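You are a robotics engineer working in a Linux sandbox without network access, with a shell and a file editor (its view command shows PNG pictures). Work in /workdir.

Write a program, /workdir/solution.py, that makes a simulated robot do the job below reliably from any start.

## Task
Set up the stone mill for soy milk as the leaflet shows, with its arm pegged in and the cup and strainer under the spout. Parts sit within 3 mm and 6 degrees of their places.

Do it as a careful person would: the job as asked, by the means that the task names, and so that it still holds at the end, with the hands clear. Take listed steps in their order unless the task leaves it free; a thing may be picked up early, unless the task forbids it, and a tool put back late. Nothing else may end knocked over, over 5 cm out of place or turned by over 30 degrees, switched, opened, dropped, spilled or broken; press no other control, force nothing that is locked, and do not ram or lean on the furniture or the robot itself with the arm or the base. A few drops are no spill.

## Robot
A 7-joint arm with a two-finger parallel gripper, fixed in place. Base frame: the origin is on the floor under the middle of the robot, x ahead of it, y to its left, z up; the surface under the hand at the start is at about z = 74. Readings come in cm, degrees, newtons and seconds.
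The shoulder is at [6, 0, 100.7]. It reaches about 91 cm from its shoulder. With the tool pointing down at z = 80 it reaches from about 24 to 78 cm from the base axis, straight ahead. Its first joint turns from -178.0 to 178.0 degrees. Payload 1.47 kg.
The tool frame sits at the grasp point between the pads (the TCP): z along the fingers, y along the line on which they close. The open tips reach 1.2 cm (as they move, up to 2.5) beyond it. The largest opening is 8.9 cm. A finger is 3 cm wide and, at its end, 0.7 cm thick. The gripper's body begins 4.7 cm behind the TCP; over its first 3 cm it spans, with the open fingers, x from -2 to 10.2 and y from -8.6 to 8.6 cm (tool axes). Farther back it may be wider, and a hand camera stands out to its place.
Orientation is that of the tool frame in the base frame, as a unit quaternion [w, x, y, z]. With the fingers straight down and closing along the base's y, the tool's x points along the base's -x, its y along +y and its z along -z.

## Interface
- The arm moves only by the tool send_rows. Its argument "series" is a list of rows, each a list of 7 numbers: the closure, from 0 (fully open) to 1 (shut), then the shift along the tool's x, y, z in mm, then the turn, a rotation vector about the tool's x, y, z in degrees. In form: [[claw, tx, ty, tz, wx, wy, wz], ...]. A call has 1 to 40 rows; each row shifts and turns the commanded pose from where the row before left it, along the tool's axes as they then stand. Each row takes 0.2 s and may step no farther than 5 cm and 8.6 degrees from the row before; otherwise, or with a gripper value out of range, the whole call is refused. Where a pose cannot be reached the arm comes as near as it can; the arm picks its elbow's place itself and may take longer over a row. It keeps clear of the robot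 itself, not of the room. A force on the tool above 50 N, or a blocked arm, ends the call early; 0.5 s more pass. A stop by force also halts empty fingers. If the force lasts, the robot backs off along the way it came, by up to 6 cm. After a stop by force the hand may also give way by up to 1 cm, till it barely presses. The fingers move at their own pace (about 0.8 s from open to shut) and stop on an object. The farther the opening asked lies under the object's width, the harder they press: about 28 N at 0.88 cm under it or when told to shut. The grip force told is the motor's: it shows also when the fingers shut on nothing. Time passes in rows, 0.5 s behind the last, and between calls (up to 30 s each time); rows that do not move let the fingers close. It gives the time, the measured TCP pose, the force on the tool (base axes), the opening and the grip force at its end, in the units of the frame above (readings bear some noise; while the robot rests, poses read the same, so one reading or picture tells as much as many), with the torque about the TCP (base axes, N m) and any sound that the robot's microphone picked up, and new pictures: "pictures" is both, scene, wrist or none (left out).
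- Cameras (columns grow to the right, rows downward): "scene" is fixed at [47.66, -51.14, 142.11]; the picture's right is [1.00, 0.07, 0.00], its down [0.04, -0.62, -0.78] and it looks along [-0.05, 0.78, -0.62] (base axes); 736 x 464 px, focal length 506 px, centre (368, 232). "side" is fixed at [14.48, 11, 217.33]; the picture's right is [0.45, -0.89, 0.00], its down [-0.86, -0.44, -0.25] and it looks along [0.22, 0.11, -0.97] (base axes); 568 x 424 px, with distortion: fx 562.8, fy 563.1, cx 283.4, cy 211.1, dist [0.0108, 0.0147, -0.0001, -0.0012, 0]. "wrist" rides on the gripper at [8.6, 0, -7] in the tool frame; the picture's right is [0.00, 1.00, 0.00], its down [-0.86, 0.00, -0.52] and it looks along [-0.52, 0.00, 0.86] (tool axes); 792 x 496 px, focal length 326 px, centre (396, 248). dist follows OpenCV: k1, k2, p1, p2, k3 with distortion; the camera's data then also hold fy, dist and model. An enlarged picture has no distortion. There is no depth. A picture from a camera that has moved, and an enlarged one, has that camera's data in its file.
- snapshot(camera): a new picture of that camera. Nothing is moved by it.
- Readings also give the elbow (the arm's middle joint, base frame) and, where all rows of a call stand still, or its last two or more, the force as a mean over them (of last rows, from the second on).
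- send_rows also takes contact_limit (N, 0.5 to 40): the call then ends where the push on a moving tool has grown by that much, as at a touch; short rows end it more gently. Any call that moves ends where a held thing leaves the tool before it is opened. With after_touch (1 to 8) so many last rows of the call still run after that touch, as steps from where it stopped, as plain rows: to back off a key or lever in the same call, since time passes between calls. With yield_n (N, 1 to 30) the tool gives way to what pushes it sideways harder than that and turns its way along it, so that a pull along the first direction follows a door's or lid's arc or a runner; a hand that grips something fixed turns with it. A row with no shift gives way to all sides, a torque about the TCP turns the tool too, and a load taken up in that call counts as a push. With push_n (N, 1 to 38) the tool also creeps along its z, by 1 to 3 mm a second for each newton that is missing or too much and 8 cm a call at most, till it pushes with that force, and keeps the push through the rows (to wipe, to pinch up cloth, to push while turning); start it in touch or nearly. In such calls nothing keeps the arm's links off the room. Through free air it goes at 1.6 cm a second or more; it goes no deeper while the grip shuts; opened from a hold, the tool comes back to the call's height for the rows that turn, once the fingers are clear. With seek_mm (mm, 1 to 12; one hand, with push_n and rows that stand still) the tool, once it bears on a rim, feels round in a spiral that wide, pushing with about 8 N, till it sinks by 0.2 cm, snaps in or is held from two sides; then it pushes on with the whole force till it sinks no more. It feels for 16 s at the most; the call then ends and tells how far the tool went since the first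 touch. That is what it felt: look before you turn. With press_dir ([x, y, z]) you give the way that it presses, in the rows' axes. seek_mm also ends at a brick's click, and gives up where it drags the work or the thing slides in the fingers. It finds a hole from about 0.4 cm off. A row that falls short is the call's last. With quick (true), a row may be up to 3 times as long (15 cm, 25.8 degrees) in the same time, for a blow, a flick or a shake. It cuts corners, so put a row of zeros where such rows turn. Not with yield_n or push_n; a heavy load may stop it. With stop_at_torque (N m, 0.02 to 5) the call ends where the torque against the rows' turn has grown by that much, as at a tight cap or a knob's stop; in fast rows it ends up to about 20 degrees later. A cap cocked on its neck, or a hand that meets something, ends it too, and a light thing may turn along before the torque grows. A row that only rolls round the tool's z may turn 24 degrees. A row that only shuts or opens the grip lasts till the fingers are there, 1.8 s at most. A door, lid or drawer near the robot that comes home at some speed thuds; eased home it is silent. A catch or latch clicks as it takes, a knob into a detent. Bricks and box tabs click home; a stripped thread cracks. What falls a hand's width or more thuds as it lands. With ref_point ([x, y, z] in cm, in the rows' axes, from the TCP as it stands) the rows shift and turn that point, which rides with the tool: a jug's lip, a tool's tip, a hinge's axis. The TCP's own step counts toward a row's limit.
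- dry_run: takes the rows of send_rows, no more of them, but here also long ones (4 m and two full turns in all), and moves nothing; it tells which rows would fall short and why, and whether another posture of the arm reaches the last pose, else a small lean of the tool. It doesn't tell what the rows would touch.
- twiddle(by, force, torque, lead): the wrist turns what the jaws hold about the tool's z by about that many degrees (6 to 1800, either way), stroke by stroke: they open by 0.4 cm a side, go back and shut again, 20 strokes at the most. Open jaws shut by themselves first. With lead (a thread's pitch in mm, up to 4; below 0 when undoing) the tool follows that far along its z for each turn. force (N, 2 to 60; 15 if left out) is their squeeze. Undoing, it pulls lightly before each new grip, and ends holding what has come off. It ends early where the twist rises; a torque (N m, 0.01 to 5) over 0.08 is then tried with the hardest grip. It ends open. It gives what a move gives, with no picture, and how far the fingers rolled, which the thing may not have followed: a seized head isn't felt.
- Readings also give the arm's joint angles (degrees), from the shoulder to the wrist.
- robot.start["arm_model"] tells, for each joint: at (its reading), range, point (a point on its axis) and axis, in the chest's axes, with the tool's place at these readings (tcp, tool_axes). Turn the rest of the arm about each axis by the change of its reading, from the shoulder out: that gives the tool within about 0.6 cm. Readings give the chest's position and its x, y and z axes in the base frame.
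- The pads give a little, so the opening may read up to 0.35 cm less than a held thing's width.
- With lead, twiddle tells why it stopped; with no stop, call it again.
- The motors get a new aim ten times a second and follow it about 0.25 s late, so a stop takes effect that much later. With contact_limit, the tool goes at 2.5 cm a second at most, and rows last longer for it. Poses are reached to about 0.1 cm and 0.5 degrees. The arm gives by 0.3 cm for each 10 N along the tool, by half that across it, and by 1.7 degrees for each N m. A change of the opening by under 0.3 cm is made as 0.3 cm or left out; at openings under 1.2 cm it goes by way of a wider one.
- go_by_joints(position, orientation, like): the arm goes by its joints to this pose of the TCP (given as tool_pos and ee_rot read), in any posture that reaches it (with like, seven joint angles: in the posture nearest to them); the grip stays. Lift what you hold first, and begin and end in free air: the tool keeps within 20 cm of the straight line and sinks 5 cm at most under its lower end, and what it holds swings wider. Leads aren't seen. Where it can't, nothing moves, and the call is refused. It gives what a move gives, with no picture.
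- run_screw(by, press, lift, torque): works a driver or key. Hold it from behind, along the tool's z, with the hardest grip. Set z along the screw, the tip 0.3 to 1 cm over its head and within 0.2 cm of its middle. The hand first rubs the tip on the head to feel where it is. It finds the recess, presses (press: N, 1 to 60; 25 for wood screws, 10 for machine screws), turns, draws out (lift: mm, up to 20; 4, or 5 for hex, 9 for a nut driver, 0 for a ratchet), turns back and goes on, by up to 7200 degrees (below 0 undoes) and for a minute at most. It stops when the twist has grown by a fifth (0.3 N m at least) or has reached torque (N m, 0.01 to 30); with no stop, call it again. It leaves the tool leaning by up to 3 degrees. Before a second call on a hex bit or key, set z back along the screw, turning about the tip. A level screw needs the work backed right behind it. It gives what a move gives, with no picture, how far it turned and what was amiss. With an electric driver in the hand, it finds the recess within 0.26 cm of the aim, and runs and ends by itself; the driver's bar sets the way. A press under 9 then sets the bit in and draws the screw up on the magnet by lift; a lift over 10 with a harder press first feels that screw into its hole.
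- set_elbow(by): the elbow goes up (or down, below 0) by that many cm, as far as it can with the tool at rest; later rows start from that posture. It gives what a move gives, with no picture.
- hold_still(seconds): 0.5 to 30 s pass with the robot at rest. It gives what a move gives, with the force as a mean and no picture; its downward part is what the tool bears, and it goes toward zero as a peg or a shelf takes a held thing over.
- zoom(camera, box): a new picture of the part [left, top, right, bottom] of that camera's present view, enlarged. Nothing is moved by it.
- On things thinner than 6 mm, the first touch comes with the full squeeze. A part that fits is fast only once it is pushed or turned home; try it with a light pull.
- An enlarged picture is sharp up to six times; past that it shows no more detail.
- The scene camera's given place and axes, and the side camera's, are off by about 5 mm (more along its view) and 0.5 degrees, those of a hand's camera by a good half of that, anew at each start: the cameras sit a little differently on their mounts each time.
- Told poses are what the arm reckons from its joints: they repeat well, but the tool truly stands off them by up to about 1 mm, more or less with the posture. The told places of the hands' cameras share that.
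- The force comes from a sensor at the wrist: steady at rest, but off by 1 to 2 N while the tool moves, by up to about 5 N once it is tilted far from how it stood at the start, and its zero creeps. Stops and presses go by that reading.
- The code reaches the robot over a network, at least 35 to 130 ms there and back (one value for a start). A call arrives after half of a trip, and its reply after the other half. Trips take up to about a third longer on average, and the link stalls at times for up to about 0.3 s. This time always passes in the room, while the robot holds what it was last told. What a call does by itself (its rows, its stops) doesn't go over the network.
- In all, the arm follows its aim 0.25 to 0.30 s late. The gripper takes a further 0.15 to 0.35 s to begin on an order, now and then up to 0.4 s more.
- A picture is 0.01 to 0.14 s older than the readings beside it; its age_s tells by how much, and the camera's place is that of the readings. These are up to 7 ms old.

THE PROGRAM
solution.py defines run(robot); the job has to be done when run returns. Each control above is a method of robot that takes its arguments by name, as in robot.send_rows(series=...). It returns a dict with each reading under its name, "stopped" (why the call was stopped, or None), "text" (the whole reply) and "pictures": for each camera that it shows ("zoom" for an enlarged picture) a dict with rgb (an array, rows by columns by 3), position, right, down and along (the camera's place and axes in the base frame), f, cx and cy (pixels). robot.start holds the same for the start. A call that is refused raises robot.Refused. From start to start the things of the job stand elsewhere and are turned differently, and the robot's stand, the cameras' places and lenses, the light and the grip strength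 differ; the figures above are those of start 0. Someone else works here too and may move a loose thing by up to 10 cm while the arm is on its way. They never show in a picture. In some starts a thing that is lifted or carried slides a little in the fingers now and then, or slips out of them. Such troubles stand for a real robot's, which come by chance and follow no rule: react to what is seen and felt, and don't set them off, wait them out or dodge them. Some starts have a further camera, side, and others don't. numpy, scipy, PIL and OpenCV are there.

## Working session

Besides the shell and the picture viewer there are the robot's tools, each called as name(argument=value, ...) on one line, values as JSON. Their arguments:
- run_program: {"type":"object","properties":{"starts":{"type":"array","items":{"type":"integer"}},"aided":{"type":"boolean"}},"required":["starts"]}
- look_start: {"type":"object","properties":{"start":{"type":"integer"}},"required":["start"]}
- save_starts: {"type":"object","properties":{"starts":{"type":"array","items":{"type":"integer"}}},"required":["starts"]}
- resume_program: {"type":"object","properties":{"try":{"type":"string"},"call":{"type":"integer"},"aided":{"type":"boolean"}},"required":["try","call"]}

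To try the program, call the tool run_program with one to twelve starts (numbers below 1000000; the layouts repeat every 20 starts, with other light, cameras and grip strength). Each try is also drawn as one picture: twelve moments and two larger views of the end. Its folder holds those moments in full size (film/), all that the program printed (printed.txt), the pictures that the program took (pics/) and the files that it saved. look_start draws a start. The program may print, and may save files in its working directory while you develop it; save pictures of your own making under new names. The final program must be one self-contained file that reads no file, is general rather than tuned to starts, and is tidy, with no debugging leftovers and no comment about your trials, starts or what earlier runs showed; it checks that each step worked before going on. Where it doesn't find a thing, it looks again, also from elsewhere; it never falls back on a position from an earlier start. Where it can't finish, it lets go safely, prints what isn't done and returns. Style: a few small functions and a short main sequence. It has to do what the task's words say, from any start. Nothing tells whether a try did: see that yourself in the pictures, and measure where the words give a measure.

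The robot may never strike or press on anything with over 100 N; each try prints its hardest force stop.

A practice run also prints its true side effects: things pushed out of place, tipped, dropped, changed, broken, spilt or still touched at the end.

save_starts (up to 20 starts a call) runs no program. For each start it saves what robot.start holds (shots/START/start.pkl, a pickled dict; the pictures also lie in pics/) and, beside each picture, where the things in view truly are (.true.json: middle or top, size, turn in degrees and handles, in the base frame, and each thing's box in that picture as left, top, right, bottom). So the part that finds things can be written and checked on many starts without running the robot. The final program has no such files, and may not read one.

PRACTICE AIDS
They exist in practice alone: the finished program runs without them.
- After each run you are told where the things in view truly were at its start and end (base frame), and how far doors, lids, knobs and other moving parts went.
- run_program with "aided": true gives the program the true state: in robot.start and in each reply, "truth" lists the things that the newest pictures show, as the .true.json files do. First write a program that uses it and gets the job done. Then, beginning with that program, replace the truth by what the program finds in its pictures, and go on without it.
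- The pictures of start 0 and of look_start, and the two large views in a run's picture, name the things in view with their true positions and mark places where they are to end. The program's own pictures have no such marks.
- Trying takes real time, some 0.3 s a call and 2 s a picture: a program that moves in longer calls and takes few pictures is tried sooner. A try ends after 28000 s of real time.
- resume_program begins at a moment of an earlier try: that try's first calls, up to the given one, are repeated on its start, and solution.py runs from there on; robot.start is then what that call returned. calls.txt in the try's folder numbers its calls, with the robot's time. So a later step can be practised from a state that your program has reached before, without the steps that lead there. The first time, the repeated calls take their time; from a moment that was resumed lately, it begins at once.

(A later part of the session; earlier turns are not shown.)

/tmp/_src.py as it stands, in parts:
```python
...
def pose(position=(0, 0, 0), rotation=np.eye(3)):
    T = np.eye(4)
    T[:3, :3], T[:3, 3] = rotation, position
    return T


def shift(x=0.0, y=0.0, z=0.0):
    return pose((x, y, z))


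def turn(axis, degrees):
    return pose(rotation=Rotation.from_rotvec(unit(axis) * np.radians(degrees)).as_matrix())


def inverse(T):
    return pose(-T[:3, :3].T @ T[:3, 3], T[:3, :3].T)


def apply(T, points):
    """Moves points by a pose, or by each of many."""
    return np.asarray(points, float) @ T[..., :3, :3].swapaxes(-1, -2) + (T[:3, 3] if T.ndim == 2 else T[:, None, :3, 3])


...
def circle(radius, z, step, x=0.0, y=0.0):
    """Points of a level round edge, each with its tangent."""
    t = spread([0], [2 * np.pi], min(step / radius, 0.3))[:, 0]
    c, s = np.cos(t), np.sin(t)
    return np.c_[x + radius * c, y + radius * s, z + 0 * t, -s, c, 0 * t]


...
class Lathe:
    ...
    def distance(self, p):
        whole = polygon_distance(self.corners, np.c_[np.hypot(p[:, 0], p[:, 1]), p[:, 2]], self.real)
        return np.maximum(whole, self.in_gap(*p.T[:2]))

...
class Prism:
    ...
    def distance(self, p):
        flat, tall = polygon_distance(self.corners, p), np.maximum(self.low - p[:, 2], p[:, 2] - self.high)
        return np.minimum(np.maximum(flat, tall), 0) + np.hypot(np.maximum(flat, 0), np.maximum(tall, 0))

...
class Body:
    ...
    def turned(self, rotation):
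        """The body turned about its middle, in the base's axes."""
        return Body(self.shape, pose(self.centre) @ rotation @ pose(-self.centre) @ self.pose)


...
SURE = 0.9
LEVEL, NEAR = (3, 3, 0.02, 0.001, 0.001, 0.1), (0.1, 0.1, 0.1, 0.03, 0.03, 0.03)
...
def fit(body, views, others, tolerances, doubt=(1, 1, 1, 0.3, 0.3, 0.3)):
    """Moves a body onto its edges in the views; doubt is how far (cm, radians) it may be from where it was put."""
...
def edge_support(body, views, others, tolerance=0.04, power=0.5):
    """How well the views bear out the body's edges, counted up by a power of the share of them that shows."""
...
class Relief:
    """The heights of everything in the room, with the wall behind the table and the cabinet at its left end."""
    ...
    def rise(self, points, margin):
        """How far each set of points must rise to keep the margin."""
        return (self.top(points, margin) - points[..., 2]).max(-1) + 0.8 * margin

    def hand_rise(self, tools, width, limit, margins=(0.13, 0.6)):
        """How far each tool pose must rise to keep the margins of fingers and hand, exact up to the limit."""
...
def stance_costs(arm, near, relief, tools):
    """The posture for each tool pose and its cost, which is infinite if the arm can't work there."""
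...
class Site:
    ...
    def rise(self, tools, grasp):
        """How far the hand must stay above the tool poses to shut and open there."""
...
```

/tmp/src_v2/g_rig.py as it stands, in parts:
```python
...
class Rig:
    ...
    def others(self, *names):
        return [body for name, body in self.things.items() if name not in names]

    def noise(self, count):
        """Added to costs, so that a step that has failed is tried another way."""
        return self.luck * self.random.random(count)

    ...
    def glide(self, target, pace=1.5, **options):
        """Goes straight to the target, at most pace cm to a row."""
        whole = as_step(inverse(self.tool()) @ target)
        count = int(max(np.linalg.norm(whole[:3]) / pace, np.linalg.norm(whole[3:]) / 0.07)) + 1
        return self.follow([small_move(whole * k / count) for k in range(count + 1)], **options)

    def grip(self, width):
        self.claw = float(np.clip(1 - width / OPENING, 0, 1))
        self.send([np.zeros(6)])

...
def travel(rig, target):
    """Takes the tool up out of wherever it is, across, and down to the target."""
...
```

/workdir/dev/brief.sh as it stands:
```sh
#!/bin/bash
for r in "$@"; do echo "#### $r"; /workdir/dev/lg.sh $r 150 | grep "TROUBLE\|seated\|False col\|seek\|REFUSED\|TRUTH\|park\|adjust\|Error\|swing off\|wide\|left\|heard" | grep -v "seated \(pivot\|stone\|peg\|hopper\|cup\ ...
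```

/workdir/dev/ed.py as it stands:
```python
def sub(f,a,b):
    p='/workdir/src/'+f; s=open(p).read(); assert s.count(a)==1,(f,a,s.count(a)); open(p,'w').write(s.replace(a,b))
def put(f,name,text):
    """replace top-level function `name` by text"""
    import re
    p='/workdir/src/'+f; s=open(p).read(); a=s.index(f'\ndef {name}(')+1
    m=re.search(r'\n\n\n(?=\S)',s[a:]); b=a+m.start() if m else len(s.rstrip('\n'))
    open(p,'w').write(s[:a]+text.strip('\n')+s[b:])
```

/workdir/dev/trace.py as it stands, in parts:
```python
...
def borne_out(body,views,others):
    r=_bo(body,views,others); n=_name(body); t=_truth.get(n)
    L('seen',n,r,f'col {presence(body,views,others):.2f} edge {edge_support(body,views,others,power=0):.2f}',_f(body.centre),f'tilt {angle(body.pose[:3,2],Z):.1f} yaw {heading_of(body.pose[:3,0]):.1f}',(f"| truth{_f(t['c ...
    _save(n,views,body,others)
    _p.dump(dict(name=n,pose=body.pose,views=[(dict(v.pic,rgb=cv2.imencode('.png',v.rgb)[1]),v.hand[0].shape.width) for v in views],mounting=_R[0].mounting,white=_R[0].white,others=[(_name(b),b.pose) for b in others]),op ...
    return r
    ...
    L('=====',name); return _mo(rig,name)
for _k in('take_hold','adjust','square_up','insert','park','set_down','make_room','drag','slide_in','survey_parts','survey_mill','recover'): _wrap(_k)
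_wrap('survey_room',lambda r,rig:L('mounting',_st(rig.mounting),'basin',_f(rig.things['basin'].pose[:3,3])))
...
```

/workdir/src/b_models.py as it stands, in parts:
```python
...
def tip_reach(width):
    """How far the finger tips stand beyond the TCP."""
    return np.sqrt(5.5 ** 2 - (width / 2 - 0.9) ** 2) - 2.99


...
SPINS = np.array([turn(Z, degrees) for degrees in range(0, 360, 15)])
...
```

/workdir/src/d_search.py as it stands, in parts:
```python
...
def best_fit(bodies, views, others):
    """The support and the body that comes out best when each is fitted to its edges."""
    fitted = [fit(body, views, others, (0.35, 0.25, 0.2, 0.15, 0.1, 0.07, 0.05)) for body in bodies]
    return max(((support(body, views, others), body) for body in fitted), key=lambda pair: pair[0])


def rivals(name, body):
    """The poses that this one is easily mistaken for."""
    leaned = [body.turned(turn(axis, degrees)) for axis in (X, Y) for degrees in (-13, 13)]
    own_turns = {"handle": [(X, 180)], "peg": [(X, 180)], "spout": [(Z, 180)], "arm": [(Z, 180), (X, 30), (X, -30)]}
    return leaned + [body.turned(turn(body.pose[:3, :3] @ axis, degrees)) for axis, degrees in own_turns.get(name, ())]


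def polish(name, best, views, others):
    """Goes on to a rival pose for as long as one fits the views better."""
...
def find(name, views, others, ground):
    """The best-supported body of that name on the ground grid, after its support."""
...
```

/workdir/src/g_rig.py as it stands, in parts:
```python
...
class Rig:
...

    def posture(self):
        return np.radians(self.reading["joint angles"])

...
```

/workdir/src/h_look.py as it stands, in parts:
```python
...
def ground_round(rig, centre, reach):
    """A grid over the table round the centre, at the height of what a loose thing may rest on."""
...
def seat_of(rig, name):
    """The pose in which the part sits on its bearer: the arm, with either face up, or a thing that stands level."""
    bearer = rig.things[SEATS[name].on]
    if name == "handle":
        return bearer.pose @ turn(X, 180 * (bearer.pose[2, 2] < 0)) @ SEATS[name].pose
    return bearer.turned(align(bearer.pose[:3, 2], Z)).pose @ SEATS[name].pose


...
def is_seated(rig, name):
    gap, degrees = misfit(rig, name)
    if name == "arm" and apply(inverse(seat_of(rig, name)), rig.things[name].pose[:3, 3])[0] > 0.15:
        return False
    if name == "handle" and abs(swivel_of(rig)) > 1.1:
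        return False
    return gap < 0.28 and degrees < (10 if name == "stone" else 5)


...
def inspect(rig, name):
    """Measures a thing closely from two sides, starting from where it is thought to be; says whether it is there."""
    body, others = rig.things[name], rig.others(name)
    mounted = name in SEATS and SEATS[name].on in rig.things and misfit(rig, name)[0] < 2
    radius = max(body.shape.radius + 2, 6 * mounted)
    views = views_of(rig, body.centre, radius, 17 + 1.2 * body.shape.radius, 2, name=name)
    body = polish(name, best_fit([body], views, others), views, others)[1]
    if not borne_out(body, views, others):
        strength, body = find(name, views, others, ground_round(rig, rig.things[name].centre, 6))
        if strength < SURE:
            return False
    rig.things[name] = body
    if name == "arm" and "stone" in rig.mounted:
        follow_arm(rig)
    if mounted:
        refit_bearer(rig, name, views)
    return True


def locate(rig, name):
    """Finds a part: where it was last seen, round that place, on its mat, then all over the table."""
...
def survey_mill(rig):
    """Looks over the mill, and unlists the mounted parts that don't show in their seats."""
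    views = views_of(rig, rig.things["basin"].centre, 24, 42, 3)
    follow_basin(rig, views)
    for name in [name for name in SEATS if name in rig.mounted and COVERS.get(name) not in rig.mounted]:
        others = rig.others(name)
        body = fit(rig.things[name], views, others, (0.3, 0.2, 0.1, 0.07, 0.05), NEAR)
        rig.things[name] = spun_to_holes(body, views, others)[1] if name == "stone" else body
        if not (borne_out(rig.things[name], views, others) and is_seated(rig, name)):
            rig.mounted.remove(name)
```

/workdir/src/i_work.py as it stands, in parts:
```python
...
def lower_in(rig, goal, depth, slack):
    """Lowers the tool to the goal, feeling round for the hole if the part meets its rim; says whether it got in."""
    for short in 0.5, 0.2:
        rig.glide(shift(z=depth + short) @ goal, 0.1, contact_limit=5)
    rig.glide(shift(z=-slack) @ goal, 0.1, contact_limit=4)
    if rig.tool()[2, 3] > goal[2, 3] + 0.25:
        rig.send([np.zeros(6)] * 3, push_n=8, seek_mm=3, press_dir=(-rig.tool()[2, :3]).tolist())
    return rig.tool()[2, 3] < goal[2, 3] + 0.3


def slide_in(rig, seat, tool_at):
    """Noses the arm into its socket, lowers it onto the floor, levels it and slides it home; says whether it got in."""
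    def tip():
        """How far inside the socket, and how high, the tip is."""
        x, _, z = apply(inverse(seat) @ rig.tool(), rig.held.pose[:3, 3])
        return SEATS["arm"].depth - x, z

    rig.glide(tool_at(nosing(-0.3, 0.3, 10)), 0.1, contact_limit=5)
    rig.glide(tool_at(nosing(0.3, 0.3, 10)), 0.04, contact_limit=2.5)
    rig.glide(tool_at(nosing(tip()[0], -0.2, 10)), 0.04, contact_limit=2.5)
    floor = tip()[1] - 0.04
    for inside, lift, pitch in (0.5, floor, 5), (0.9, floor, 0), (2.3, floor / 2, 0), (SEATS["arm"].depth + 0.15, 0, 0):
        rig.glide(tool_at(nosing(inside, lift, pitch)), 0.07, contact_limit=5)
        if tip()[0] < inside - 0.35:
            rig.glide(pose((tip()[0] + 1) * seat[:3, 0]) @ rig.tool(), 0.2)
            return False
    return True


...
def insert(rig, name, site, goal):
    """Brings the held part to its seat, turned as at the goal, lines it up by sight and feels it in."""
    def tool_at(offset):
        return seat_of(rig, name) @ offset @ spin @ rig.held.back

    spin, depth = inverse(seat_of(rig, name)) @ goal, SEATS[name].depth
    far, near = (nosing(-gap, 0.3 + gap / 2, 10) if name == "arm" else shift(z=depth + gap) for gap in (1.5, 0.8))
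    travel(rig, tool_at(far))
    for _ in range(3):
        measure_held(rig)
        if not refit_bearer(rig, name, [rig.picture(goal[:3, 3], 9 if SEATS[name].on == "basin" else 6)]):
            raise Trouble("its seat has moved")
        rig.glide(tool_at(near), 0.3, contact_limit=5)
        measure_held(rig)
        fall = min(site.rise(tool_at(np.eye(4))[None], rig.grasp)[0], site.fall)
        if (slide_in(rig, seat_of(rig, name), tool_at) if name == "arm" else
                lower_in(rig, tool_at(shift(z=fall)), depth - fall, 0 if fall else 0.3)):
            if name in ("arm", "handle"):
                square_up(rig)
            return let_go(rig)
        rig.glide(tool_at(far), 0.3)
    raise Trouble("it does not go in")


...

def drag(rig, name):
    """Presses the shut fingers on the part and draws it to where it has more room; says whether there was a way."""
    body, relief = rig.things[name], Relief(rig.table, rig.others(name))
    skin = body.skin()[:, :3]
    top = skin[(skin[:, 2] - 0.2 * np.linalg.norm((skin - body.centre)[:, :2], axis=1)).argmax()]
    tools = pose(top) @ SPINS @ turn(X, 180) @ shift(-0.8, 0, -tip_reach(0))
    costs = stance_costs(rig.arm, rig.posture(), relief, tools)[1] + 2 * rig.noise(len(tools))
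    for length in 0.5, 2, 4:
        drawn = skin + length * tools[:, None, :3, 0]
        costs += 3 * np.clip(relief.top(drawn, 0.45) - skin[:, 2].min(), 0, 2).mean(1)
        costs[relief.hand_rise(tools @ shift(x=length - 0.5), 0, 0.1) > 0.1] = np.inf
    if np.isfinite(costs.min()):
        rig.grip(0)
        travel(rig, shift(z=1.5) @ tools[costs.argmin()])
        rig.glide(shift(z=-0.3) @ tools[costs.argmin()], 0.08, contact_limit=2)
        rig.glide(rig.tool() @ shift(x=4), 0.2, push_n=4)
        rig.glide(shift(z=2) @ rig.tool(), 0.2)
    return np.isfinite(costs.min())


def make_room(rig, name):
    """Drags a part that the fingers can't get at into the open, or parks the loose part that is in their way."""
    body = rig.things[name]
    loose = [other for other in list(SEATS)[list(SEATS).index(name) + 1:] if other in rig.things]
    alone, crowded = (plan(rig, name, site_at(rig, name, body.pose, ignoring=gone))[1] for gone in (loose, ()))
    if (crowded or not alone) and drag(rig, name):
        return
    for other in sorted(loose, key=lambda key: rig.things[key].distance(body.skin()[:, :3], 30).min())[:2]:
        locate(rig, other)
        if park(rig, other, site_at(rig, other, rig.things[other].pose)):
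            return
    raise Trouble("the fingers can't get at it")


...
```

```bash
cd /workdir && cp -r src /tmp/src_v3 && cat > /tmp/e1.py <<'EOF'
import sys; sys.path.insert(0,'/workdir/dev')
from ed import *
sub('i_work.py','''def slide_in(rig, seat, tool_at):''','''def probe_in(rig, goal, depth):
    """Feels for the hole with touches too light to tip the stone, at the goal and round it; says whether it got in."""
    for aim in [goal] + [pose(offset) @ goal for offset in circle(0.2, 0, 1)[::3, :3]]:
        rig.glide(shift(z=depth + 0.3) @ aim, 0.1)
        rig.glide(shift(z=depth / 3) @ aim, 0.04, contact_limit=2.5)
        if rig.tool()[2, 3] < aim[2, 3] + depth / 2:
            rig.glide(shift(z=-0.2) @ aim, 0.06, contact_limit=4)
            return True
    return False


def slide_in(rig, seat, tool_at):''')
sub('i_work.py','''        fall = min(site.rise(tool_at(np.eye(4))[None], rig.grasp)[0], site.fall)
        if (slide_in(rig, seat_of(rig, name), tool_at) if name == "arm" else
                lower_in(rig, tool_at(shift(z=fall)), depth - fall, 0 if fall else 0.3)):
            if name in ("arm", "handle"):
''','''        if name == "arm":
            got_in = slide_in(rig, seat_of(rig, name), tool_at)
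        elif name == "handle":
            got_in = probe_in(rig, tool_at(np.eye(4)), depth)
        else:
            fall = min(site.rise(tool_at(np.eye(4))[None], rig.grasp)[0], site.fall)
            got_in = lower_in(rig, tool_at(shift(z=fall)), depth - fall, 0 if fall else 0.3)
        if got_in:
            if name in ("arm", "handle"):
''')
put('i_work.py','drag','''
def drag(rig, name):
    """Presses the shut fingers on the part and draws it to where it has more room; says whether there was a way."""
    body, relief = rig.things[name], Relief(rig.table, rig.others(name))
    skin = body.skin()[:, :3]
    top = skin[(skin[:, 2] - 0.2 * np.linalg.norm((skin - body.centre)[:, :2], axis=1)).argmax()]
    leans = 0, 25, 45, 65
    tools = np.vstack([pose(top) @ SPINS @ turn(Y, 180 + lean) @ shift(1.2, 0, -tip_reach(0)) for lean in leans])
    ways = np.tile(SPINS[:, :3, 0], (len(leans), 1))
    costs = stance_costs(rig.arm, rig.posture(), relief, tools)[1] + 2 * rig.noise(len(tools))
    costs += 0.5 * np.maximum(np.linalg.norm((top + 4 * ways - rig.arm.shoulder)[:, :2], axis=1) - 62, 0)
    for length in 0.5, 2, 4:
        costs += 3 * np.clip(relief.top(skin + length * ways[:, None], 0.45) - skin[:, 2].min(), 0, 2).mean(1)
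        drawn = np.array([pose((length - 0.5) * way) for way in ways]) @ tools
        costs[relief.hand_rise(drawn, 0, 0.1) > 0.1] = np.inf
    if np.isfinite(costs.min()):
        tool, way = tools[costs.argmin()], ways[costs.argmin()]
        rig.grip(0)
        travel(rig, shift(z=1.5) @ tool)
        rig.glide(shift(z=-0.3) @ tool, 0.08, contact_limit=2)
        rig.glide(pose(4 * way) @ rig.tool(), 0.2, push_n=4, press_dir=rig.down())
        rig.glide(shift(z=2) @ rig.tool(), 0.2)
    return np.isfinite(costs.min())
''')
sub('i_work.py','press_dir=(-rig.tool()[2, :3]).tolist())','press_dir=rig.down())')
sub('g_rig.py','''    def posture(self):''','''    def down(self):
        """Straight down, in the tool's axes."""
        return (-self.tool()[2, :3]).tolist()

    def posture(self):''')
sub('i_work.py','''    for other in sorted(loose, key=lambda key: rig.things[key].distance(body.skin()[:, :3], 30).min())[:2]:
        locate(rig, other)
''','''    gaps = {other: rig.things[other].distance(body.skin()[:, :3], 30).min() for other in loose}
    for other in sorted((other for other in loose if gaps[other] < 12), key=gaps.get)[:2]:
        locate(rig, other)
''')
sub('h_look.py','''    body = polish(name, best_fit([body], views, others), views, others)[1]
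    if not borne_out(body, views, others):
        strength, body = find(name, views, others, ground_round(rig, rig.things[name].centre, 6))
        if strength < SURE:
            return False
    rig.things[name] = body
''','''    strength, body = polish(name, best_fit([body], views, others), views, others)
    if edge_support(body, views, others, power=0) < 0.6:
        rival = find(name, views, others, ground_round(rig, rig.things[name].centre, 6))
        body = rival[1] if rival[0] > max(strength, SURE) else body
    if not borne_out(body, views, others):
        return False
    rig.things[name] = body
''')
sub('d_search.py','''    own_turns = {"handle": [(X, 180)], "peg": [(X, 180)], "spout": [(Z, 180)], "arm": [(Z, 180), (X, 30), (X, -30)]}
    return leaned + [body.turned(turn(body.pose[:3, :3] @ axis, degrees)) for axis, degrees in own_turns.get(name, ())]
''','''    own_turns = {"pivot": [], "spout": [(Z, 180)], "arm": [(Z, 180), (X, 30), (X, -30)]}.get(name, [(X, 180)])
    return leaned + [body.turned(turn(body.pose[:3, :3] @ axis, degrees)) for axis, degrees in own_turns]
''')
sub('h_look.py','''        body = fit(rig.things[name], views, others, (0.3, 0.2, 0.1, 0.07, 0.05), NEAR)
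        rig.things[name] = spun''','''        fits = [fit(rig.things[name], views, others, (*coarse, 0.07, 0.05), NEAR) for coarse in ((), (0.3, 0.2, 0.1))]
        body = max(fits, key=lambda rival: edge_support(rival, views, others))
        rig.things[name] = spun''')
sub('h_look.py','''    if name == "arm" and apply(inverse(seat_of(rig, name)), rig.things[name].pose[:3, 3])[0] > 0.15:
        return False
''','''    if name == "arm" and "peg" not in rig.mounted and (inverse(seat_of(rig, name)) @ rig.things[name].pose)[0, 3] > 0.15:
        return False
''')
EOF
python3 /tmp/e1.py && sed -i "s/'slide_in','survey_parts'/'slide_in','probe_in','survey_parts'/" dev/trace.py && python3 dev/build.py trace && cat dev/res.sh dev/res.py dev/brief.sh dev/lg.sh dev/f.sh; ls runs | tail -20
```

```text
1828 lines
#!/bin/bash
# usage: res.sh rundir first_part [n parts]  -> builds a resume solution and prints the call number
cd /workdir
echo "def run(robot): k=list(SEATS).index('$2'); _resume(robot,'/workdir/runs/$1/state_$2.pkl',list(SEATS)[k:k+${3:-9}])" > dev/res.py
python3 dev/build.py trace res
python3 -c "import pickle;print('call',pickle.load(open('/workdir/runs/$1/state_$2.pkl','rb'))['call'])"
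def run(robot): k=list(SEATS).index('arm'); _resume(robot,'/workdir/runs/013_start1/state_arm.pkl',list(SEATS)[k:k+2])
#!/bin/bash
for r in "$@"; do echo "#### $r"; /workdir/dev/lg.sh $r 150 | grep "TROUBLE\|seated\|False col\|seek\|REFUSED\|TRUTH\|park\|adjust\|Error\|swing off\|wide\|left\|heard" | grep -v "seated \(pivot\|stone\|peg\|hopper\|cup\|strainer\|spout\|arm\) True \[0.[01]"; done
#!/bin/bash
grep -v "glide True\|seat moved\|held moved" /workdir/runs/$1/log.txt | sed 's/^ *[0-9]* //; s/the force on the tool changed by as much as was asked; t/LIMIT/; s/send_rows contact_limit | wrist_force//' | cut -c1-${2:-170}
f () 
{ 
    sed 's/^ *[0-9]* //; s/the force on the tool changed by as much as was asked; t/LIMIT/' runs/$1/log.txt | awk -v a=$2 -v b=$3 '{n=substr($1,2)+0; if(n>=a&&n<=b)print}' | cut -c1-${4:-165}
}
009_start6
010_start3
010_start6
011_start3
012_start3
013_start0
013_start1
013_start10
013_start13
013_start17
013_start2
014_start1
015_start118
015_start131
015_start22
015_start33
015_start37
015_start44
015_start65
015_start95
```

run_program(starts=[118,40,41,43,46,47,48,49,50], aided=true)

```text
start 118: the program ran to its end; ended at 837 s after 514 calls; force stops 0; side effects: none; picture: runs/016_start118/film.png
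truly, at the start (base frame, cm): stone mill basin middle [44.8, 36.3, 79.9], turned -153.0 degrees; brass pivot middle [12.3, 58.1, 76.4], turned 138.0 degrees; top millstone middle [28.6, 56.3, 77.5], turned -51.0 degrees; mill arm middle [21.8, 72.0, 74.7], turned -36.0 degrees; locking peg middle [15.4, 52.5, 75.6], turned -130.0 degrees; mill handle middle [31.4, 48.2, 75.1], turned -116.0 degrees; bean hopper middle [58.1, 20.5, 77.4], turned -21.0 degrees; soy milk cup middle [69.9, 9.0, 77.6], turned 32.0 degrees; pulp strainer middle [59.0, 3.9, 76.7], turned 168.0 degrees; bamboo spout middle [50.8, 16.9, 76.2], turned 121.0 degrees; green draining board middle [18.2, 56.4, 75.2], turned -41.0 degrees
truly, at the end (base frame, cm): stone mill basin middle [44.8, 36.3, 79.9], turned -153.0 degrees; brass pivot middle [48.8, 38.2, 85.6], turned 87.0 degrees; top millstone middle [48.9, 38.1, 88.3], turned 117.0 degrees; mill arm middle [45.9, 44.0, 87.7], turned 118.0 degrees; locking peg middle [47.2, 41.5, 89.5], turned 57.0 degrees; mill handle middle [44.2, 47.1, 90.6], turned -135.0 degrees; bean hopper middle [48.8, 38.1, 91.7], turned 7.0 degrees; soy milk cup middle [36.5, 32.0, 78.2], turned -151.0 degrees; pulp strainer middle [36.4, 32.1, 80.3], turned 16.0 degrees; bamboo spout middle [40.4, 34.1, 84.3], turned -154.0 degrees; green draining board middle [18.2, 56.4, 75.2], turned -41.0 degrees
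The mill is set up.

start 40: the program ran to its end; ended at 1105 s after 535 calls; force stops 0; side effects: none; picture: runs/016_start40/film.png
truly, at the start (base frame, cm): stone mill basin middle [48.8, 34.7, 79.9], turned 77.0 degrees; brass pivot middle [15.5, 47.3, 76.4], turned 47.0 degrees; top millstone middle [23.1, 52.4, 77.5], turned -125.0 degrees; mill arm middle [15.3, 56.1, 76.5], turned -125.0 degrees; locking peg middle [26.6, 45.4, 76.2], turned 72.0 degrees; mill handle middle [19.9, 44.6, 78.6], turned -15.0 degrees; bean hopper middle [63.5, 16.9, 77.4], turned 120.0 degrees; soy milk cup middle [69.0, 3.3, 77.6], turned 62.0 degrees; pulp strainer middle [65.4, -6.7, 76.2], turned -173.0 degrees; bamboo spout middle [55.3, 13.3, 76.2], turned 80.0 degrees; green draining board middle [60.9, 7.0, 74.5], turned -47.0 degrees
truly, at the end (base frame, cm): stone mill basin middle [48.8, 34.8, 79.9], turned 77.0 degrees; brass pivot middle [47.8, 30.6, 85.6], turned -41.0 degrees; top millstone middle [68.9, 38.5, 78.7], turned 58.0 degrees; mill arm middle [15.3, 56.1, 76.5], turned -125.0 degrees; locking peg middle [26.6, 45.4, 76.2], turned 72.0 degrees; mill handle middle [19.9, 44.6, 78.6], turned -15.0 degrees; bean hopper middle [63.5, 16.9, 77.4], turned 120.0 degrees; soy milk cup middle [69.0, 3.3, 77.6], turned 62.0 degrees; pulp strainer middle [65.4, -6.7, 76.2], turned -174.0 degrees; bamboo spout middle [55.3, 13.2, 76.2], turned 80.0 degrees; green draining board middle [17.0, 52.4, 75.2], turned -35.0 degrees
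Stopped: the stone could not be put in place.
Not seen in place: stone, arm, peg, handle, hopper, cup, strainer, spout.

start 41: the program ran to its end; ended at 780 s after 458 calls; force stops 0; side effects: none; picture: runs/016_start41/film.png
truly, at the start (base frame, cm): stone mill basin middle [43.9, -13.3, 79.9], turned -153.0 degrees; brass pivot middle [49.4, 28.4, 75.4], turned 37.0 degrees; top millstone middle [47.3, 13.4, 77.3], turned 156.0 degrees; mill arm middle [38.7, 27.5, 75.7], turned 50.0 degrees; locking peg middle [30.8, 8.0, 76.2], turned 31.0 degrees; mill handle middle [29.2, 16.6, 78.6], turned 48.0 degrees; bean hopper middle [52.4, -33.7, 76.3], turned 140.0 degrees; soy milk cup middle [47.1, -48.5, 77.6], turned 7.0 degrees; pulp strainer middle [33.3, -52.0, 76.7], turned 162.0 degrees; bamboo spout middle [34.4, -35.3, 76.2], turned -143.0 degrees; green draining board middle [37.3, 18.7, 75.2], turned -103.0 degrees
truly, at the end (base frame, cm): stone mill basin middle [44.0, -13.3, 79.9], turned -153.0 degrees; brass pivot middle [47.8, -11.3, 85.6], turned -9.0 degrees; top millstone middle [47.9, -11.4, 88.3], turned 117.0 degrees; mill arm middle [44.8, -5.5, 87.7], turned 117.0 degrees; locking peg middle [46.1, -8.0, 89.5], turned -2.0 degrees; mill handle middle [43.3, -2.3, 90.6], turned 29.0 degrees; bean hopper middle [47.9, -11.3, 91.7], turned -121.0 degrees; soy milk cup middle [35.6, -17.6, 78.2], turned 34.0 degrees; pulp strainer middle [35.7, -17.6, 80.3], turned 176.0 degrees; bamboo spout middle [39.5, -15.6, 84.3], turned -153.0 degrees; green draining board middle [37.3, 18.7, 75.2], turned -103.0 degrees
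The mill is set up.

start 43: the program ran to its end; ended at 771 s after 454 calls; force stops 0; side effects: none; picture: runs/016_start43/film.png
truly, at the start (base frame, cm): stone mill basin middle [40.3, -1.1, 79.9], turned -162.0 degrees; brass pivot middle [32.2, 29.9, 76.4], turned 18.0 degrees; top millstone middle [48.7, 19.3, 77.5], turned -175.0 degrees; mill arm middle [49.3, 28.1, 75.5], turned -5.0 degrees; locking peg middle [48.9, 33.1, 76.2], turned 91.0 degrees; mill handle middle [34.2, 36.6, 78.6], turned 57.0 degrees; bean hopper middle [42.2, -25.9, 77.4], turned 110.0 degrees; soy milk cup middle [49.8, -42.1, 77.2], turned 81.0 degrees; pulp strainer middle [29.5, -40.8, 76.7], turned 137.0 degrees; bamboo spout middle [30.2, -22.9, 76.2], turned 59.0 degrees; green draining board middle [38.7, 25.4, 75.2], turned -92.0 degrees
truly, at the end (base frame, cm): stone mill basin middle [40.3, -1.1, 79.9], turned -162.0 degrees; brass pivot middle [44.5, 0.3, 85.6], turned -22.0 degrees; top millstone middle [44.5, 0.3, 88.3], turned 108.0 degrees; mill arm middle [42.4, 6.6, 87.7], turned 108.0 degrees; locking peg middle [43.4, 3.8, 89.5], turned 169.0 degrees; mill handle middle [41.3, 10.0, 90.6], turned 30.0 degrees; bean hopper middle [44.5, 0.3, 91.7], turned 158.0 degrees; soy milk cup middle [31.4, -3.9, 78.2], turned -37.0 degrees; pulp strainer middle [31.3, -4.0, 80.3], turned -11.0 degrees; bamboo spout middle [35.6, -2.6, 84.3], turned -162.0 degrees; green draining board middle [38.7, 25.4, 75.2], turned -92.0 degrees; stone mill leaflet middle [75.4, -1.4, 87.3], turned -76.0 degrees
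The mill is set up.

start 46: the program ran to its end; ended at 719 s after 443 calls; force stops 0; side effects: none; picture: runs/016_start46/film.png
truly, at the start (base frame, cm): stone mill basin middle [42.8, 38.9, 79.9], turned -148.0 degrees; brass pivot middle [10.4, 56.4, 76.4], turned 20.0 degrees; top millstone middle [19.8, 57.4, 77.5], turned -132.0 degrees; mill arm middle [8.6, 64.5, 75.7], turned -155.0 degrees; locking peg middle [23.5, 51.2, 76.2], turned -158.0 degrees; mill handle middle [-2.7, 64.5, 75.1], turned -139.0 degrees; bean hopper middle [54.8, 23.7, 77.4], turned 109.0 degrees; soy milk cup middle [61.8, 11.3, 77.6], turned -112.0 degrees; pulp strainer middle [52.4, 4.4, 76.7], turned -20.0 degrees; bamboo spout middle [44.4, 13.0, 76.2], turned 77.0 degrees; green draining board middle [13.7, 58.1, 75.2], turned -42.0 degrees
truly, at the end (base frame, cm): stone mill basin middle [42.8, 38.9, 79.9], turned -148.0 degrees; top millstone middle [46.5, 41.1, 88.3], turned 123.0 degrees; mill arm middle [43.0, 46.8, 87.7], turned 121.0 degrees; locking peg middle [44.5, 44.3, 89.5], turned 112.0 degrees; mill handle middle [41.2, 49.7, 90.6], turned 92.0 degrees; bean hopper middle [46.5, 41.2, 91.7], turned 126.0 degrees; soy milk cup middle [34.9, 33.8, 78.2], turned 10.0 degrees; pulp strainer middle [35.0, 33.9, 80.3], turned -169.0 degrees; bamboo spout middle [38.5, 36.2, 84.3], turned -148.0 degrees; green draining board middle [54.4, 15.0, 74.5], turned -41.0 degrees
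The mill is set up.

start 47: the program ran to its end; ended at 1239 s after 746 calls; force stops 0; side effects: none; picture: runs/016_start47/film.png
truly, at the start (base frame, cm): stone mill basin middle [43.3, 43.1, 79.9], turned 35.0 degrees; brass pivot middle [12.2, 67.3, 76.4], turned 34.0 degrees; top millstone middle [34.8, 61.7, 77.3], turned -169.0 degrees; mill arm middle [16.0, 60.0, 75.7], turned 44.0 degrees; locking peg middle [27.9, 67.3, 76.2], turned 47.0 degrees; mill handle middle [10.2, 71.0, 77.6], turned 66.0 degrees; bean hopper middle [57.6, 32.4, 77.4], turned -173.0 degrees; soy milk cup middle [74.8, 19.2, 77.2], turned 138.0 degrees; pulp strainer middle [63.7, 10.1, 76.7], turned 94.0 degrees; bamboo spout middle [55.2, 15.3, 76.2], turned 154.0 degrees; green draining board middle [60.9, 22.8, 74.5], turned -38.0 degrees
truly, at the end (base frame, cm): stone mill basin middle [43.3, 43.1, 79.9], turned 35.0 degrees; brass pivot middle [39.7, 40.6, 85.6], turned -46.0 degrees; top millstone middle [39.8, 40.6, 88.3], turned -58.0 degrees; mill arm middle [43.4, 35.1, 87.7], turned -56.0 degrees; locking peg middle [41.8, 37.5, 89.5], turned 92.0 degrees; mill handle middle [45.4, 32.2, 90.6], turned 10.0 degrees; bean hopper middle [39.7, 40.7, 91.7], turned -153.0 degrees; soy milk cup middle [51.2, 48.5, 78.2], turned 167.0 degrees; pulp strainer middle [51.1, 48.5, 80.3], turned 158.0 degrees; bamboo spout middle [47.5, 45.9, 84.3], turned 35.0 degrees; green draining board middle [60.9, 22.8, 74.5], turned -38.0 degrees
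The mill is set up.

start 48: the program ran to its end; ended at 773 s after 455 calls; force stops 0; side effects: none; picture: runs/016_start48/film.png
truly, at the start (base frame, cm): stone mill basin middle [44.9, -3.1, 79.9], turned -175.0 degrees; brass pivot middle [51.0, 28.7, 76.4], turned 88.0 degrees; top millstone middle [46.3, 20.8, 77.5], turned -91.0 degrees; mill arm middle [40.4, 30.5, 75.7], turned 8.0 degrees; locking peg middle [39.5, 18.0, 74.6], turned 98.0 degrees; mill handle middle [40.0, 41.5, 78.6], turned -127.0 degrees; bean hopper middle [53.5, -19.0, 77.4], turned -68.0 degrees; soy milk cup middle [53.7, -40.4, 77.3], turned 107.0 degrees; pulp strainer middle [37.9, -36.5, 76.7], turned 172.0 degrees; bamboo spout middle [36.1, -19.7, 76.2], turned -45.0 degrees; green draining board middle [44.2, 31.2, 75.2], turned -93.0 degrees; stone mill leaflet middle [81.8, 6.0, 87.3], turned -84.0 degrees
truly, at the end (base frame, cm): stone mill basin middle [44.9, -3.1, 79.9], turned -175.0 degrees; brass pivot middle [49.2, -2.7, 85.6], turned 45.0 degrees; top millstone middle [49.2, -2.8, 88.3], turned 96.0 degrees; mill arm middle [48.5, 3.8, 87.7], turned 96.0 degrees; locking peg middle [48.8, 0.9, 89.5], turned -144.0 degrees; mill handle middle [48.2, 7.3, 90.6], turned -163.0 degrees; bean hopper middle [49.2, -2.8, 91.7], turned -47.0 degrees; soy milk cup middle [35.4, -4.0, 78.2], turned 168.0 degrees; pulp strainer middle [35.4, -4.0, 80.3], turned 42.0 degrees; bamboo spout middle [39.9, -3.5, 84.3], turned -175.0 degrees; green draining board middle [44.2, 31.2, 75.2], turned -93.0 degrees
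The mill is set up.

start 49: the program ran to its end; ended at 1319 s after 739 calls; force stops 0; side effects: none; picture: runs/016_start49/film.png
truly, at the start (base frame, cm): stone mill basin middle [53.0, 37.9, 79.9], turned 27.0 degrees; brass pivot middle [8.3, 53.6, 75.4], turned 28.0 degrees; top millstone middle [29.2, 42.9, 77.5], turned -70.0 degrees; mill arm middle [15.8, 47.4, 75.7], turned -6.0 degrees; locking peg middle [18.7, 63.2, 75.6], turned -33.0 degrees; mill handle middle [22.8, 61.1, 78.6], turned -33.0 degrees; bean hopper middle [62.7, 21.4, 77.4], turned 57.0 degrees; soy milk cup middle [73.2, 13.4, 77.6], turned 116.0 degrees; pulp strainer middle [62.1, 5.5, 76.7], turned 28.0 degrees; bamboo spout middle [71.3, 0.0, 75.9], turned -134.0 degrees; green draining board middle [65.9, 12.1, 74.5], turned -47.0 degrees
truly, at the end (base frame, cm): stone mill basin middle [53.0, 37.9, 79.9], turned 27.0 degrees; brass pivot middle [49.1, 36.0, 85.6], turned -33.0 degrees; top millstone middle [49.1, 36.1, 88.3], turned -63.0 degrees; mill arm middle [52.2, 30.2, 87.7], turned -63.0 degrees; locking peg middle [50.9, 32.7, 89.5], turned -19.0 degrees; mill handle middle [53.7, 27.1, 90.6], turned 116.0 degrees; bean hopper middle [49.1, 36.2, 91.7], turned 69.0 degrees; soy milk cup middle [61.3, 42.2, 78.2], turned 143.0 degrees; pulp strainer middle [61.2, 42.2, 80.3], turned 26.0 degrees; bamboo spout middle [57.5, 40.3, 84.3], turned 28.0 degrees; green draining board middle [65.9, 12.1, 74.5], turned -47.0 degrees
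The mill is set up.

start 50: the program ran to its end; ended at 1181 s after 690 calls; force stops 0; side effects: none; picture: runs/016_start50/film.png
truly, at the start (base frame, cm): stone mill basin middle [49.6, 48.3, 79.9], turned 28.0 degrees; brass pivot middle [13.2, 57.0, 76.4], turned -84.0 degrees; top millstone middle [30.8, 63.9, 77.5], turned -134.0 degrees; mill arm middle [15.7, 60.9, 76.2], turned -31.0 degrees; locking peg middle [20.1, 74.9, 75.6], turned -30.0 degrees; mill handle middle [29.2, 74.1, 75.1], turned -36.0 degrees; bean hopper middle [56.1, 28.6, 76.4], turned -27.0 degrees; soy milk cup middle [68.6, 20.4, 77.6], turned 124.0 degrees; pulp strainer middle [67.5, 10.2, 76.7], turned -37.0 degrees; bamboo spout middle [59.7, 13.1, 76.2], turned 21.0 degrees; green draining board middle [66.0, 17.3, 74.5], turned -37.0 degrees
truly, at the end (base frame, cm): stone mill basin middle [49.6, 48.3, 79.9], turned 28.0 degrees; brass pivot middle [45.7, 46.2, 85.6], turned -152.0 degrees; top millstone middle [45.6, 46.2, 88.3], turned -62.0 degrees; mill arm middle [48.7, 40.3, 87.7], turned -61.0 degrees; locking peg middle [47.3, 42.9, 89.5], turned -136.0 degrees; mill handle middle [50.4, 37.3, 90.6], turned 73.0 degrees; bean hopper middle [45.6, 46.2, 91.7], turned -167.0 degrees; soy milk cup middle [58.0, 52.8, 78.2], turned 152.0 degrees; pulp strainer middle [58.1, 52.8, 80.3], turned -129.0 degrees; bamboo spout middle [54.0, 50.7, 84.3], turned 28.0 degrees; green draining board middle [20.8, 62.3, 75.2], turned -39.0 degrees; stone mill leaflet middle [68.0, 68.3, 87.3], turned -43.0 degrees
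The mill is set up.
```

```bash
cd /workdir && dev/lg.sh 016_start40 175 | sed -n 1,140p
```

```text
c0 survey_room
c0  find basin 0.47 [49.0 34.5 79.9]
c3  find basin 0.38 [22.0 -5.3 79.8]
c4  swing off: from [-4 -2 7 85 -13 110 135] asked [-34 2 0 81 -12 113 143] got [-22 2 -12 81 -11 113 143]
c6  find basin 0.52 [49.2 34.4 80.0]
c7  swing off: from [-22 2 -12 81 -11 113 143] asked [9 -2 -6 85 -13 110 135] got [-3 -2 6 85 -13 110 135]
c10  find basin 1.44 [49.0 34.7 79.7]
c32  find basin 1.19 [48.7 34.8 79.9]
c32 mounting [4.0 -0.2 -2.2]mm[-0.1 -0.3 -0.2] basin [47.69 30.48 74.01]
c32 survey_parts
c40  find cup 1.27 [68.9 3.6 77.6]
c40  find hopper 1.64 [63.4 16.9 77.5]
c40  find strainer 1.33 [65.3 -6.6 76.4]
c40  find spout 1.61 [55.2 13.2 76.3]
c40 survey_parts
c50  find stone 1.40 [23.0 52.4 77.6]
c50  find arm 1.59 [15.2 56.1 76.6]
c50  find handle 1.57 [19.8 44.6 78.6]
c50  find peg 1.60 [26.5 45.3 76.4]
c50  find pivot 1.60 [15.3 47.3 76.5]
c50 ===== pivot
c57 seen pivot True col 0.87 edge 0.62 [15.40 47.30 76.48] tilt 179.0 yaw -0.0 | truth[15.5 47.3 76.4] 0 47.0
c57 plan pivot 2 2.38 g 1.45 w 1.2 gap 0.8 tilt 1 beta 0 at [-0.16 0.00 3.95]
c57 take_hold pivot
c58  grip 2.8 -> 2.8 0.0 F [0.0 -0.2 -0.1]
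c63  seen pivot True col 0.91 edge 0.82 [15.41 47.20 76.46] tilt 0.9 yaw 180.0 | truth[15.5 47.3 76.4] 0 47.0
c67  grip 0 -> 1.15 27.8 F [0.0 0.0 0.2]
c67 insert pivot
c74  seen pivot True col 0.77 edge 0.82 [47.74 30.29 88.68] tilt 0.4 yaw 151.6 | truth[47.8 30.4 88.6] 1 19.0
c76  seen basin True col 0.84 edge 0.70 [48.66 34.67 79.89] tilt 0.0 yaw 76.8 | truth[48.8 34.7 79.9] 0 77.0
c79  seen pivot True col 0.77 edge 0.82 [47.65 30.42 88.00] tilt 0.4 yaw 152.1 | truth[47.7 30.6 87.9] 1 20.0
c83  grip 2.8 -> 2.75 0.1 F [-0.2 -0.2 0.0]
c92 seen pivot True col 0.35 edge 0.71 [47.46 30.26 85.79] tilt 12.5 yaw 152.8 | truth[47.7 30.5 85.6] 0 19.0
c92 seen basin True col 0.82 edge 0.56 [48.65 34.70 79.90] tilt 0.0 yaw 76.9 | truth[48.8 34.7 79.9] 0 77.0
c92 seated pivot False [0.33 12.52]  [-0.25 0.15 0.14]
c92 plan pivot 2 2.55 g 1.69 w 1.2 gap 0.8 tilt 2 beta 15 at [-0.35 0.00 4.35]
c92 take_hold pivot
c93  grip 2.8 -> 2.75 0.0 F [0.1 0.1 -0.2]
c97  seen pivot True col 0.62 edge 0.74 [47.48 30.28 85.77] tilt 12.6 yaw -141.1 | truth[47.7 30.5 85.6] 0 19.0
c101  grip 0 -> 1.2 27.6 F [-0.5 0.0 0.0]
c101 insert pivot
c108  seen pivot True col 0.82 edge 0.87 [47.77 30.20 88.47] tilt 13.5 yaw 167.1 | truth[48.0 30.3 88.6] 13 -34.0
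c110  seen basin True col 0.84 edge 0.70 [48.66 34.69 79.92] tilt 0.0 yaw 76.9 | truth[48.8 34.7 79.9] 0 77.0
c113  seen pivot True col 0.77 edge 0.85 [47.73 30.43 87.98] tilt 0.6 yaw 166.9 | truth[47.9 30.5 88.1] 1 -34.0
c116  ! : [-1.4, 0.1, -0.4] | stopped in row 20: LIMIT |
c117  glide False miss [-0.0 -0.0 3.8] [0.1 0.3 0.2] F [-3.2 0.1 0.1]
c118  grip 2.8 -> 2.75 0.1 F [-0.4 0.1 0.0]
c126 seen pivot True col 0.59 edge 0.65 [47.56 30.33 85.55] tilt 5.6 yaw 166.9 | truth[47.8 30.5 85.6] 0 -26.0
c126 seen basin True col 0.83 edge 0.59 [48.62 34.70 79.89] tilt 0.0 yaw 76.8 | truth[48.8 34.7 79.9] 0 77.0
c126 seated pivot False [0.18 5.62]  [-0.15 0.04 -0.09]
c126 plan pivot 2 2.87 g 2.05 w 1.2 gap 0.8 tilt 9 beta 165 at [-0.62 0.00 -1.77]
c126 take_hold pivot
c127  grip 2.8 -> 2.75 0.0 F [-0.2 0.2 -0.2]
c132  seen pivot True col 0.77 edge 0.88 [47.60 30.33 85.53] tilt 174.4 yaw -129.8 | truth[47.8 30.5 85.6] 0 -26.0
c136  grip 0 -> 1.15 27.8 F [-0.4 0.0 0.2]
c136 insert pivot
c145  seen pivot True col 0.77 edge 0.88 [47.31 30.14 88.73] tilt 173.7 yaw 76.8 | truth[47.5 30.2 88.7] 6 -179.0
c147  seen basin True col 0.86 edge 0.69 [48.61 34.72 79.91] tilt 0.1 yaw 76.8 | truth[48.8 34.7 79.9] 0 77.0
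c150  seen pivot True col 0.74 edge 0.87 [47.60 30.50 88.02] tilt 179.9 yaw 76.9 | truth[47.8 30.5 88.0] 0 -179.0
c153  ! : [-0.3, -0.4, 0.2] | stopped in row 20: LIMIT |
c154  glide False miss [0.1 0.2 2.2] [0.0 0.3 -0.4] F [-0.5 -0.3 0.1]
c155  grip 2.8 -> 2.75 0.3 F [-0.6 0.1 0.0]
c163 seen pivot True col 0.55 edge 0.66 [47.65 30.80 85.79] tilt 165.6 yaw 76.0 | truth[47.8 30.6 85.6] 0 -179.0
c163 seen basin True col 0.77 edge 0.54 [48.64 34.68 79.94] tilt 0.1 yaw 76.9 | truth[48.8 34.7 79.9] 0 77.0
c163 seated pivot False [0.37 14.36]  [0.35 0.08 0.10]
c163 plan pivot 2 2.91 g 2.00 w 1.2 gap 0.8 tilt 4 beta 165 at [-0.31 0.00 -1.69]
c163 take_hold pivot
c164  grip 2.8 -> 2.75 0.1 F [-0.2 0.0 0.1]
c168  seen pivot True col 0.71 edge 0.59 [47.63 30.78 85.77] tilt 165.6 yaw 72.2 | truth[47.8 30.6 85.6] 0 -179.0
c172  grip 0 -> 1.2 28.1 F [0.0 -0.4 0.4]
c172 insert pivot
c180  seen pivot True col 0.77 edge 0.84 [47.68 30.59 88.45] tilt 165.9 yaw -147.9 | truth[47.8 30.7 88.6] 14 -42.0
c182  seen basin True col 0.81 edge 0.70 [48.72 34.70 79.91] tilt 0.0 yaw 76.8 | truth[48.8 34.7 79.9] 0 77.0
c185  seen pivot True col 0.77 edge 0.84 [47.70 30.52 87.99] tilt 179.8 yaw -148.3 | truth[47.8 30.6 88.1] 0 -43.0
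c188  ! : [-0.4, -0.4, 0.5] | stopped in row 21: LIMIT |
c189  glide False miss [-0.2 0.3 1.5] [0.1 -0.4 0.4] F [-0.2 -0.1 0.2]
c190  grip 2.8 -> 2.75 0.1 F [-0.1 -0.1 0.1]
c198 seen pivot True col 0.68 edge 0.64 [47.68 30.54 85.59] tilt 174.4 yaw -147.7 | truth[47.8 30.6 85.6] 0 -43.0
c198 seen basin True col 0.78 edge 0.63 [48.69 34.68 79.90] tilt 0.1 yaw 76.9 | truth[48.8 34.7 79.9] 0 77.0
c198 seated pivot False [0.12 5.58]  [0.09 0.05 -0.06]
c198 plan pivot 2 2.78 g 2.05 w 1.2 gap 0.8 tilt 10 beta 165 at [-0.62 0.00 -1.77]
c198 take_hold pivot
c199  grip 2.8 -> 2.75 0.1 F [-0.4 0.0 0.0]
c202  seen pivot True col 0.83 edge 0.77 [47.68 30.50 85.60] tilt 174.4 yaw -151.2 | truth[47.8 30.6 85.6] 0 -43.0
c206  grip 0 -> 1.15 27.7 F [-0.7 -0.5 0.0]
c206 insert pivot
c212  seen pivot True col 0.79 edge 0.71 [47.73 30.44 88.72] tilt 179.7 yaw -118.2 | truth[47.8 30.6 88.7] 6 -9.0
c214  seen basin True col 0.73 edge 0.68 [48.72 34.73 79.93] tilt 0.1 yaw 76.9 | truth[48.8 34.7 79.9] 0 77.0
c217  seen pivot True col 0.78 edge 0.72 [47.80 30.50 88.00] tilt 179.7 yaw -117.8 | truth[47.9 30.7 88.0] 6 -9.0
c220  ! : [-0.3, -0.5, 0.1] | stopped in row 4: LIMITh |
c221  glide False miss [0.6 -0.8 17.7] [0.1 0.2 -0.1] F [-0.3 -0.5 0.1]
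c222  ! send_rows push_n seek_mm | wrist_force: [0.0, 0.1, -0.1] | mean force: [-1.72, -0.53, 5.19] | the tool went since the first touch: [-0.13, -0.18, -1.57] | stopped in r
c224  grip 2.8 -> 2.75 0.0 F [0.0 -0.1 -0.2]
c234 seen pivot True col 0.81 edge 0.72 [47.61 30.65 85.62] tilt 173.8 yaw -118.2 | truth[47.8 30.6 85.6] 0 -12.0
c234 seen basin True col 0.77 edge 0.55 [48.66 34.78 79.94] tilt 0.1 yaw 76.9 | truth[48.8 34.7 79.9] 0 77.0
c234 seated pivot False [0.15 6.16]  [0.09 0.09 -0.07]
c234 plan pivot 2 3.18 g 2.05 w 1.2 gap 0.8 tilt 9 beta 15 at [-0.62 0.00 4.57]
c234 take_hold pivot
c235  grip 2.8 -> 2.75 0.1 F [-0.5 -0.3 -0.1]
c239  seen pivot True col 0.77 edge 0.80 [47.56 30.57 85.63] tilt 6.1 yaw 161.6 | truth[47.8 30.6 85.6] 0 -12.0
c243  grip 0 -> 1.2 27.5 F [-0.3 0.2 -0.1]
c243 insert pivot
c249  seen pivot True col 0.73 edge 0.88 [47.60 30.37 88.53] tilt 7.5 yaw 137.0 | truth[47.8 30.4 88.8] 6 -37.0
c251  seen basin True col 0.87 edge 0.67 [48.64 34.69 79.91] tilt 0.0 yaw 76.9 | truth[48.8 34.7 79.9] 0 77.0
c254  seen pivot True col 0.76 edge 0.86 [47.69 30.49 87.99] tilt 0.3 yaw 137.1 | truth[47.9 30.5 88.2] 1 -37.0
c257  ! : [-0.8, -0.1, -0.7] | stopped in row 9: LIMITh |
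c258  glide False miss [0.1 0.4 14.9] [0.3 -0.1 0.2] F [-1.0 0.2 -0.4]
c259  ! send_rows push_n seek_mm | wrist_force: [-1.4, -0.4, 0.7] | mean force: [-2.09, -0.63, 3.56] | the tool went since the first touch: [-0.04, -0.04, -1.47] | stopped in 
c261  grip 2.8 -> 2.85 0.0 F [-0.4 -0.1 0.0]
c269 seen pivot True col 0.65 edge 0.66 [47.66 30.48 85.67] tilt 4.7 yaw 135.6 | truth[47.8 30.5 85.6] 0 -34.0
c269 seen basin True col 0.79 edge 0.57 [48.66 34.67 79.96] tilt 0.1 yaw 76.9 | truth[48.8 34.7 79.9] 0 77.0
c269 seated pivot True [0.06 4.65]  [0.04 0.02 -0.04]
c269 ===== stone
c276 seen stone True col 0.75 edge 0.64 [23.01 52.42 77.56] tilt 0.2 yaw -125.2 | truth[23.1 52.4 77.5] 0 -125.0
c276 plan stone 2 2.00 g 1.34 w 5.2 gap 0.8 tilt 0 beta 0 at [-0.58 0.34 6.03]
c276 take_hold stone
c277  grip 6.8 -> 6.85 0.0 F [-0.3 -0.4 -0.1]
c281  seen stone True col 0.76 edge 0.76 [23.05 52.39 77.51] tilt 0.2 yaw -125.2 | truth[23.1 52.4 77.5] 0 -125.0
c285  grip 0 -> 5.2 28.2 F [0.5 -2.1 1.1]
c285 insert stone
c290  TRUTH MOVED pivot [47.8, 30.5, 85.6] 0 -> [47.8, 30.6, 85.6] 5
c290  ! go_by_joints | wrist_force: [-0.3, 0.0, -0.7] | stopped: the held thing left the tool; the commanded pose is now the measur |
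c291  TROUBLE it has slipped out
c291 recover stone
c291  survey_mill
c305   seen basin True col 0.34 edge 0.52 [48.68 34.74 79.95] tilt 0.1 yaw 76.8 | truth[48.8 34.7 79.9] 0 77.0
c305   seen pivot False col -0.99 edge 0.25 [47.71 30.43 85.66] tilt 5.4 yaw 135.6 | truth[47.8 30.6 85.6] 5 -41.0
c313 find pivot 0.97 [52.8 23.5 86.0]
c313 seen pivot True col -0.14 edge 0.60 [52.79 23.52 86.00] tilt 45.5 yaw 10.1 | truth[47.8 30.6 85.6] 5 -41.0
c313 seen basin False col -0.11 edge 0.48 [48.69 34.69 79.91] tilt 0.1 yaw 76.9 | truth[48.8 34.7 79.9] 0 77.0
c313 plan pivot 2 2.70 g 1.45 w 1.2 gap 0.8 tilt 46 beta 0 at [-0.80 0.00 3.95]
c313 take_hold pivot
c314  grip 2.8 -> 2.8 0.0 F [0.3 0.1 -0.1]
c318  seen pivot False col -0.98 edge 0.37 [52.76 23.49 86.00] tilt 45.5 yaw 133.3 | truth[47.8 30.6 85.6] 0 -41.0
c318  TROUBLE it has moved
c318 recover pivot
c318  survey_mill
c329   seen basin True col 0.73 edge 0.61 [48.65 34.70 79.95] tilt 0.1 yaw 76.8 | truth[48.8 34.8 79.9] 0 77.0
c329  survey_parts
c337   find stone 0.71 [15.1 22.0 79.7]
```

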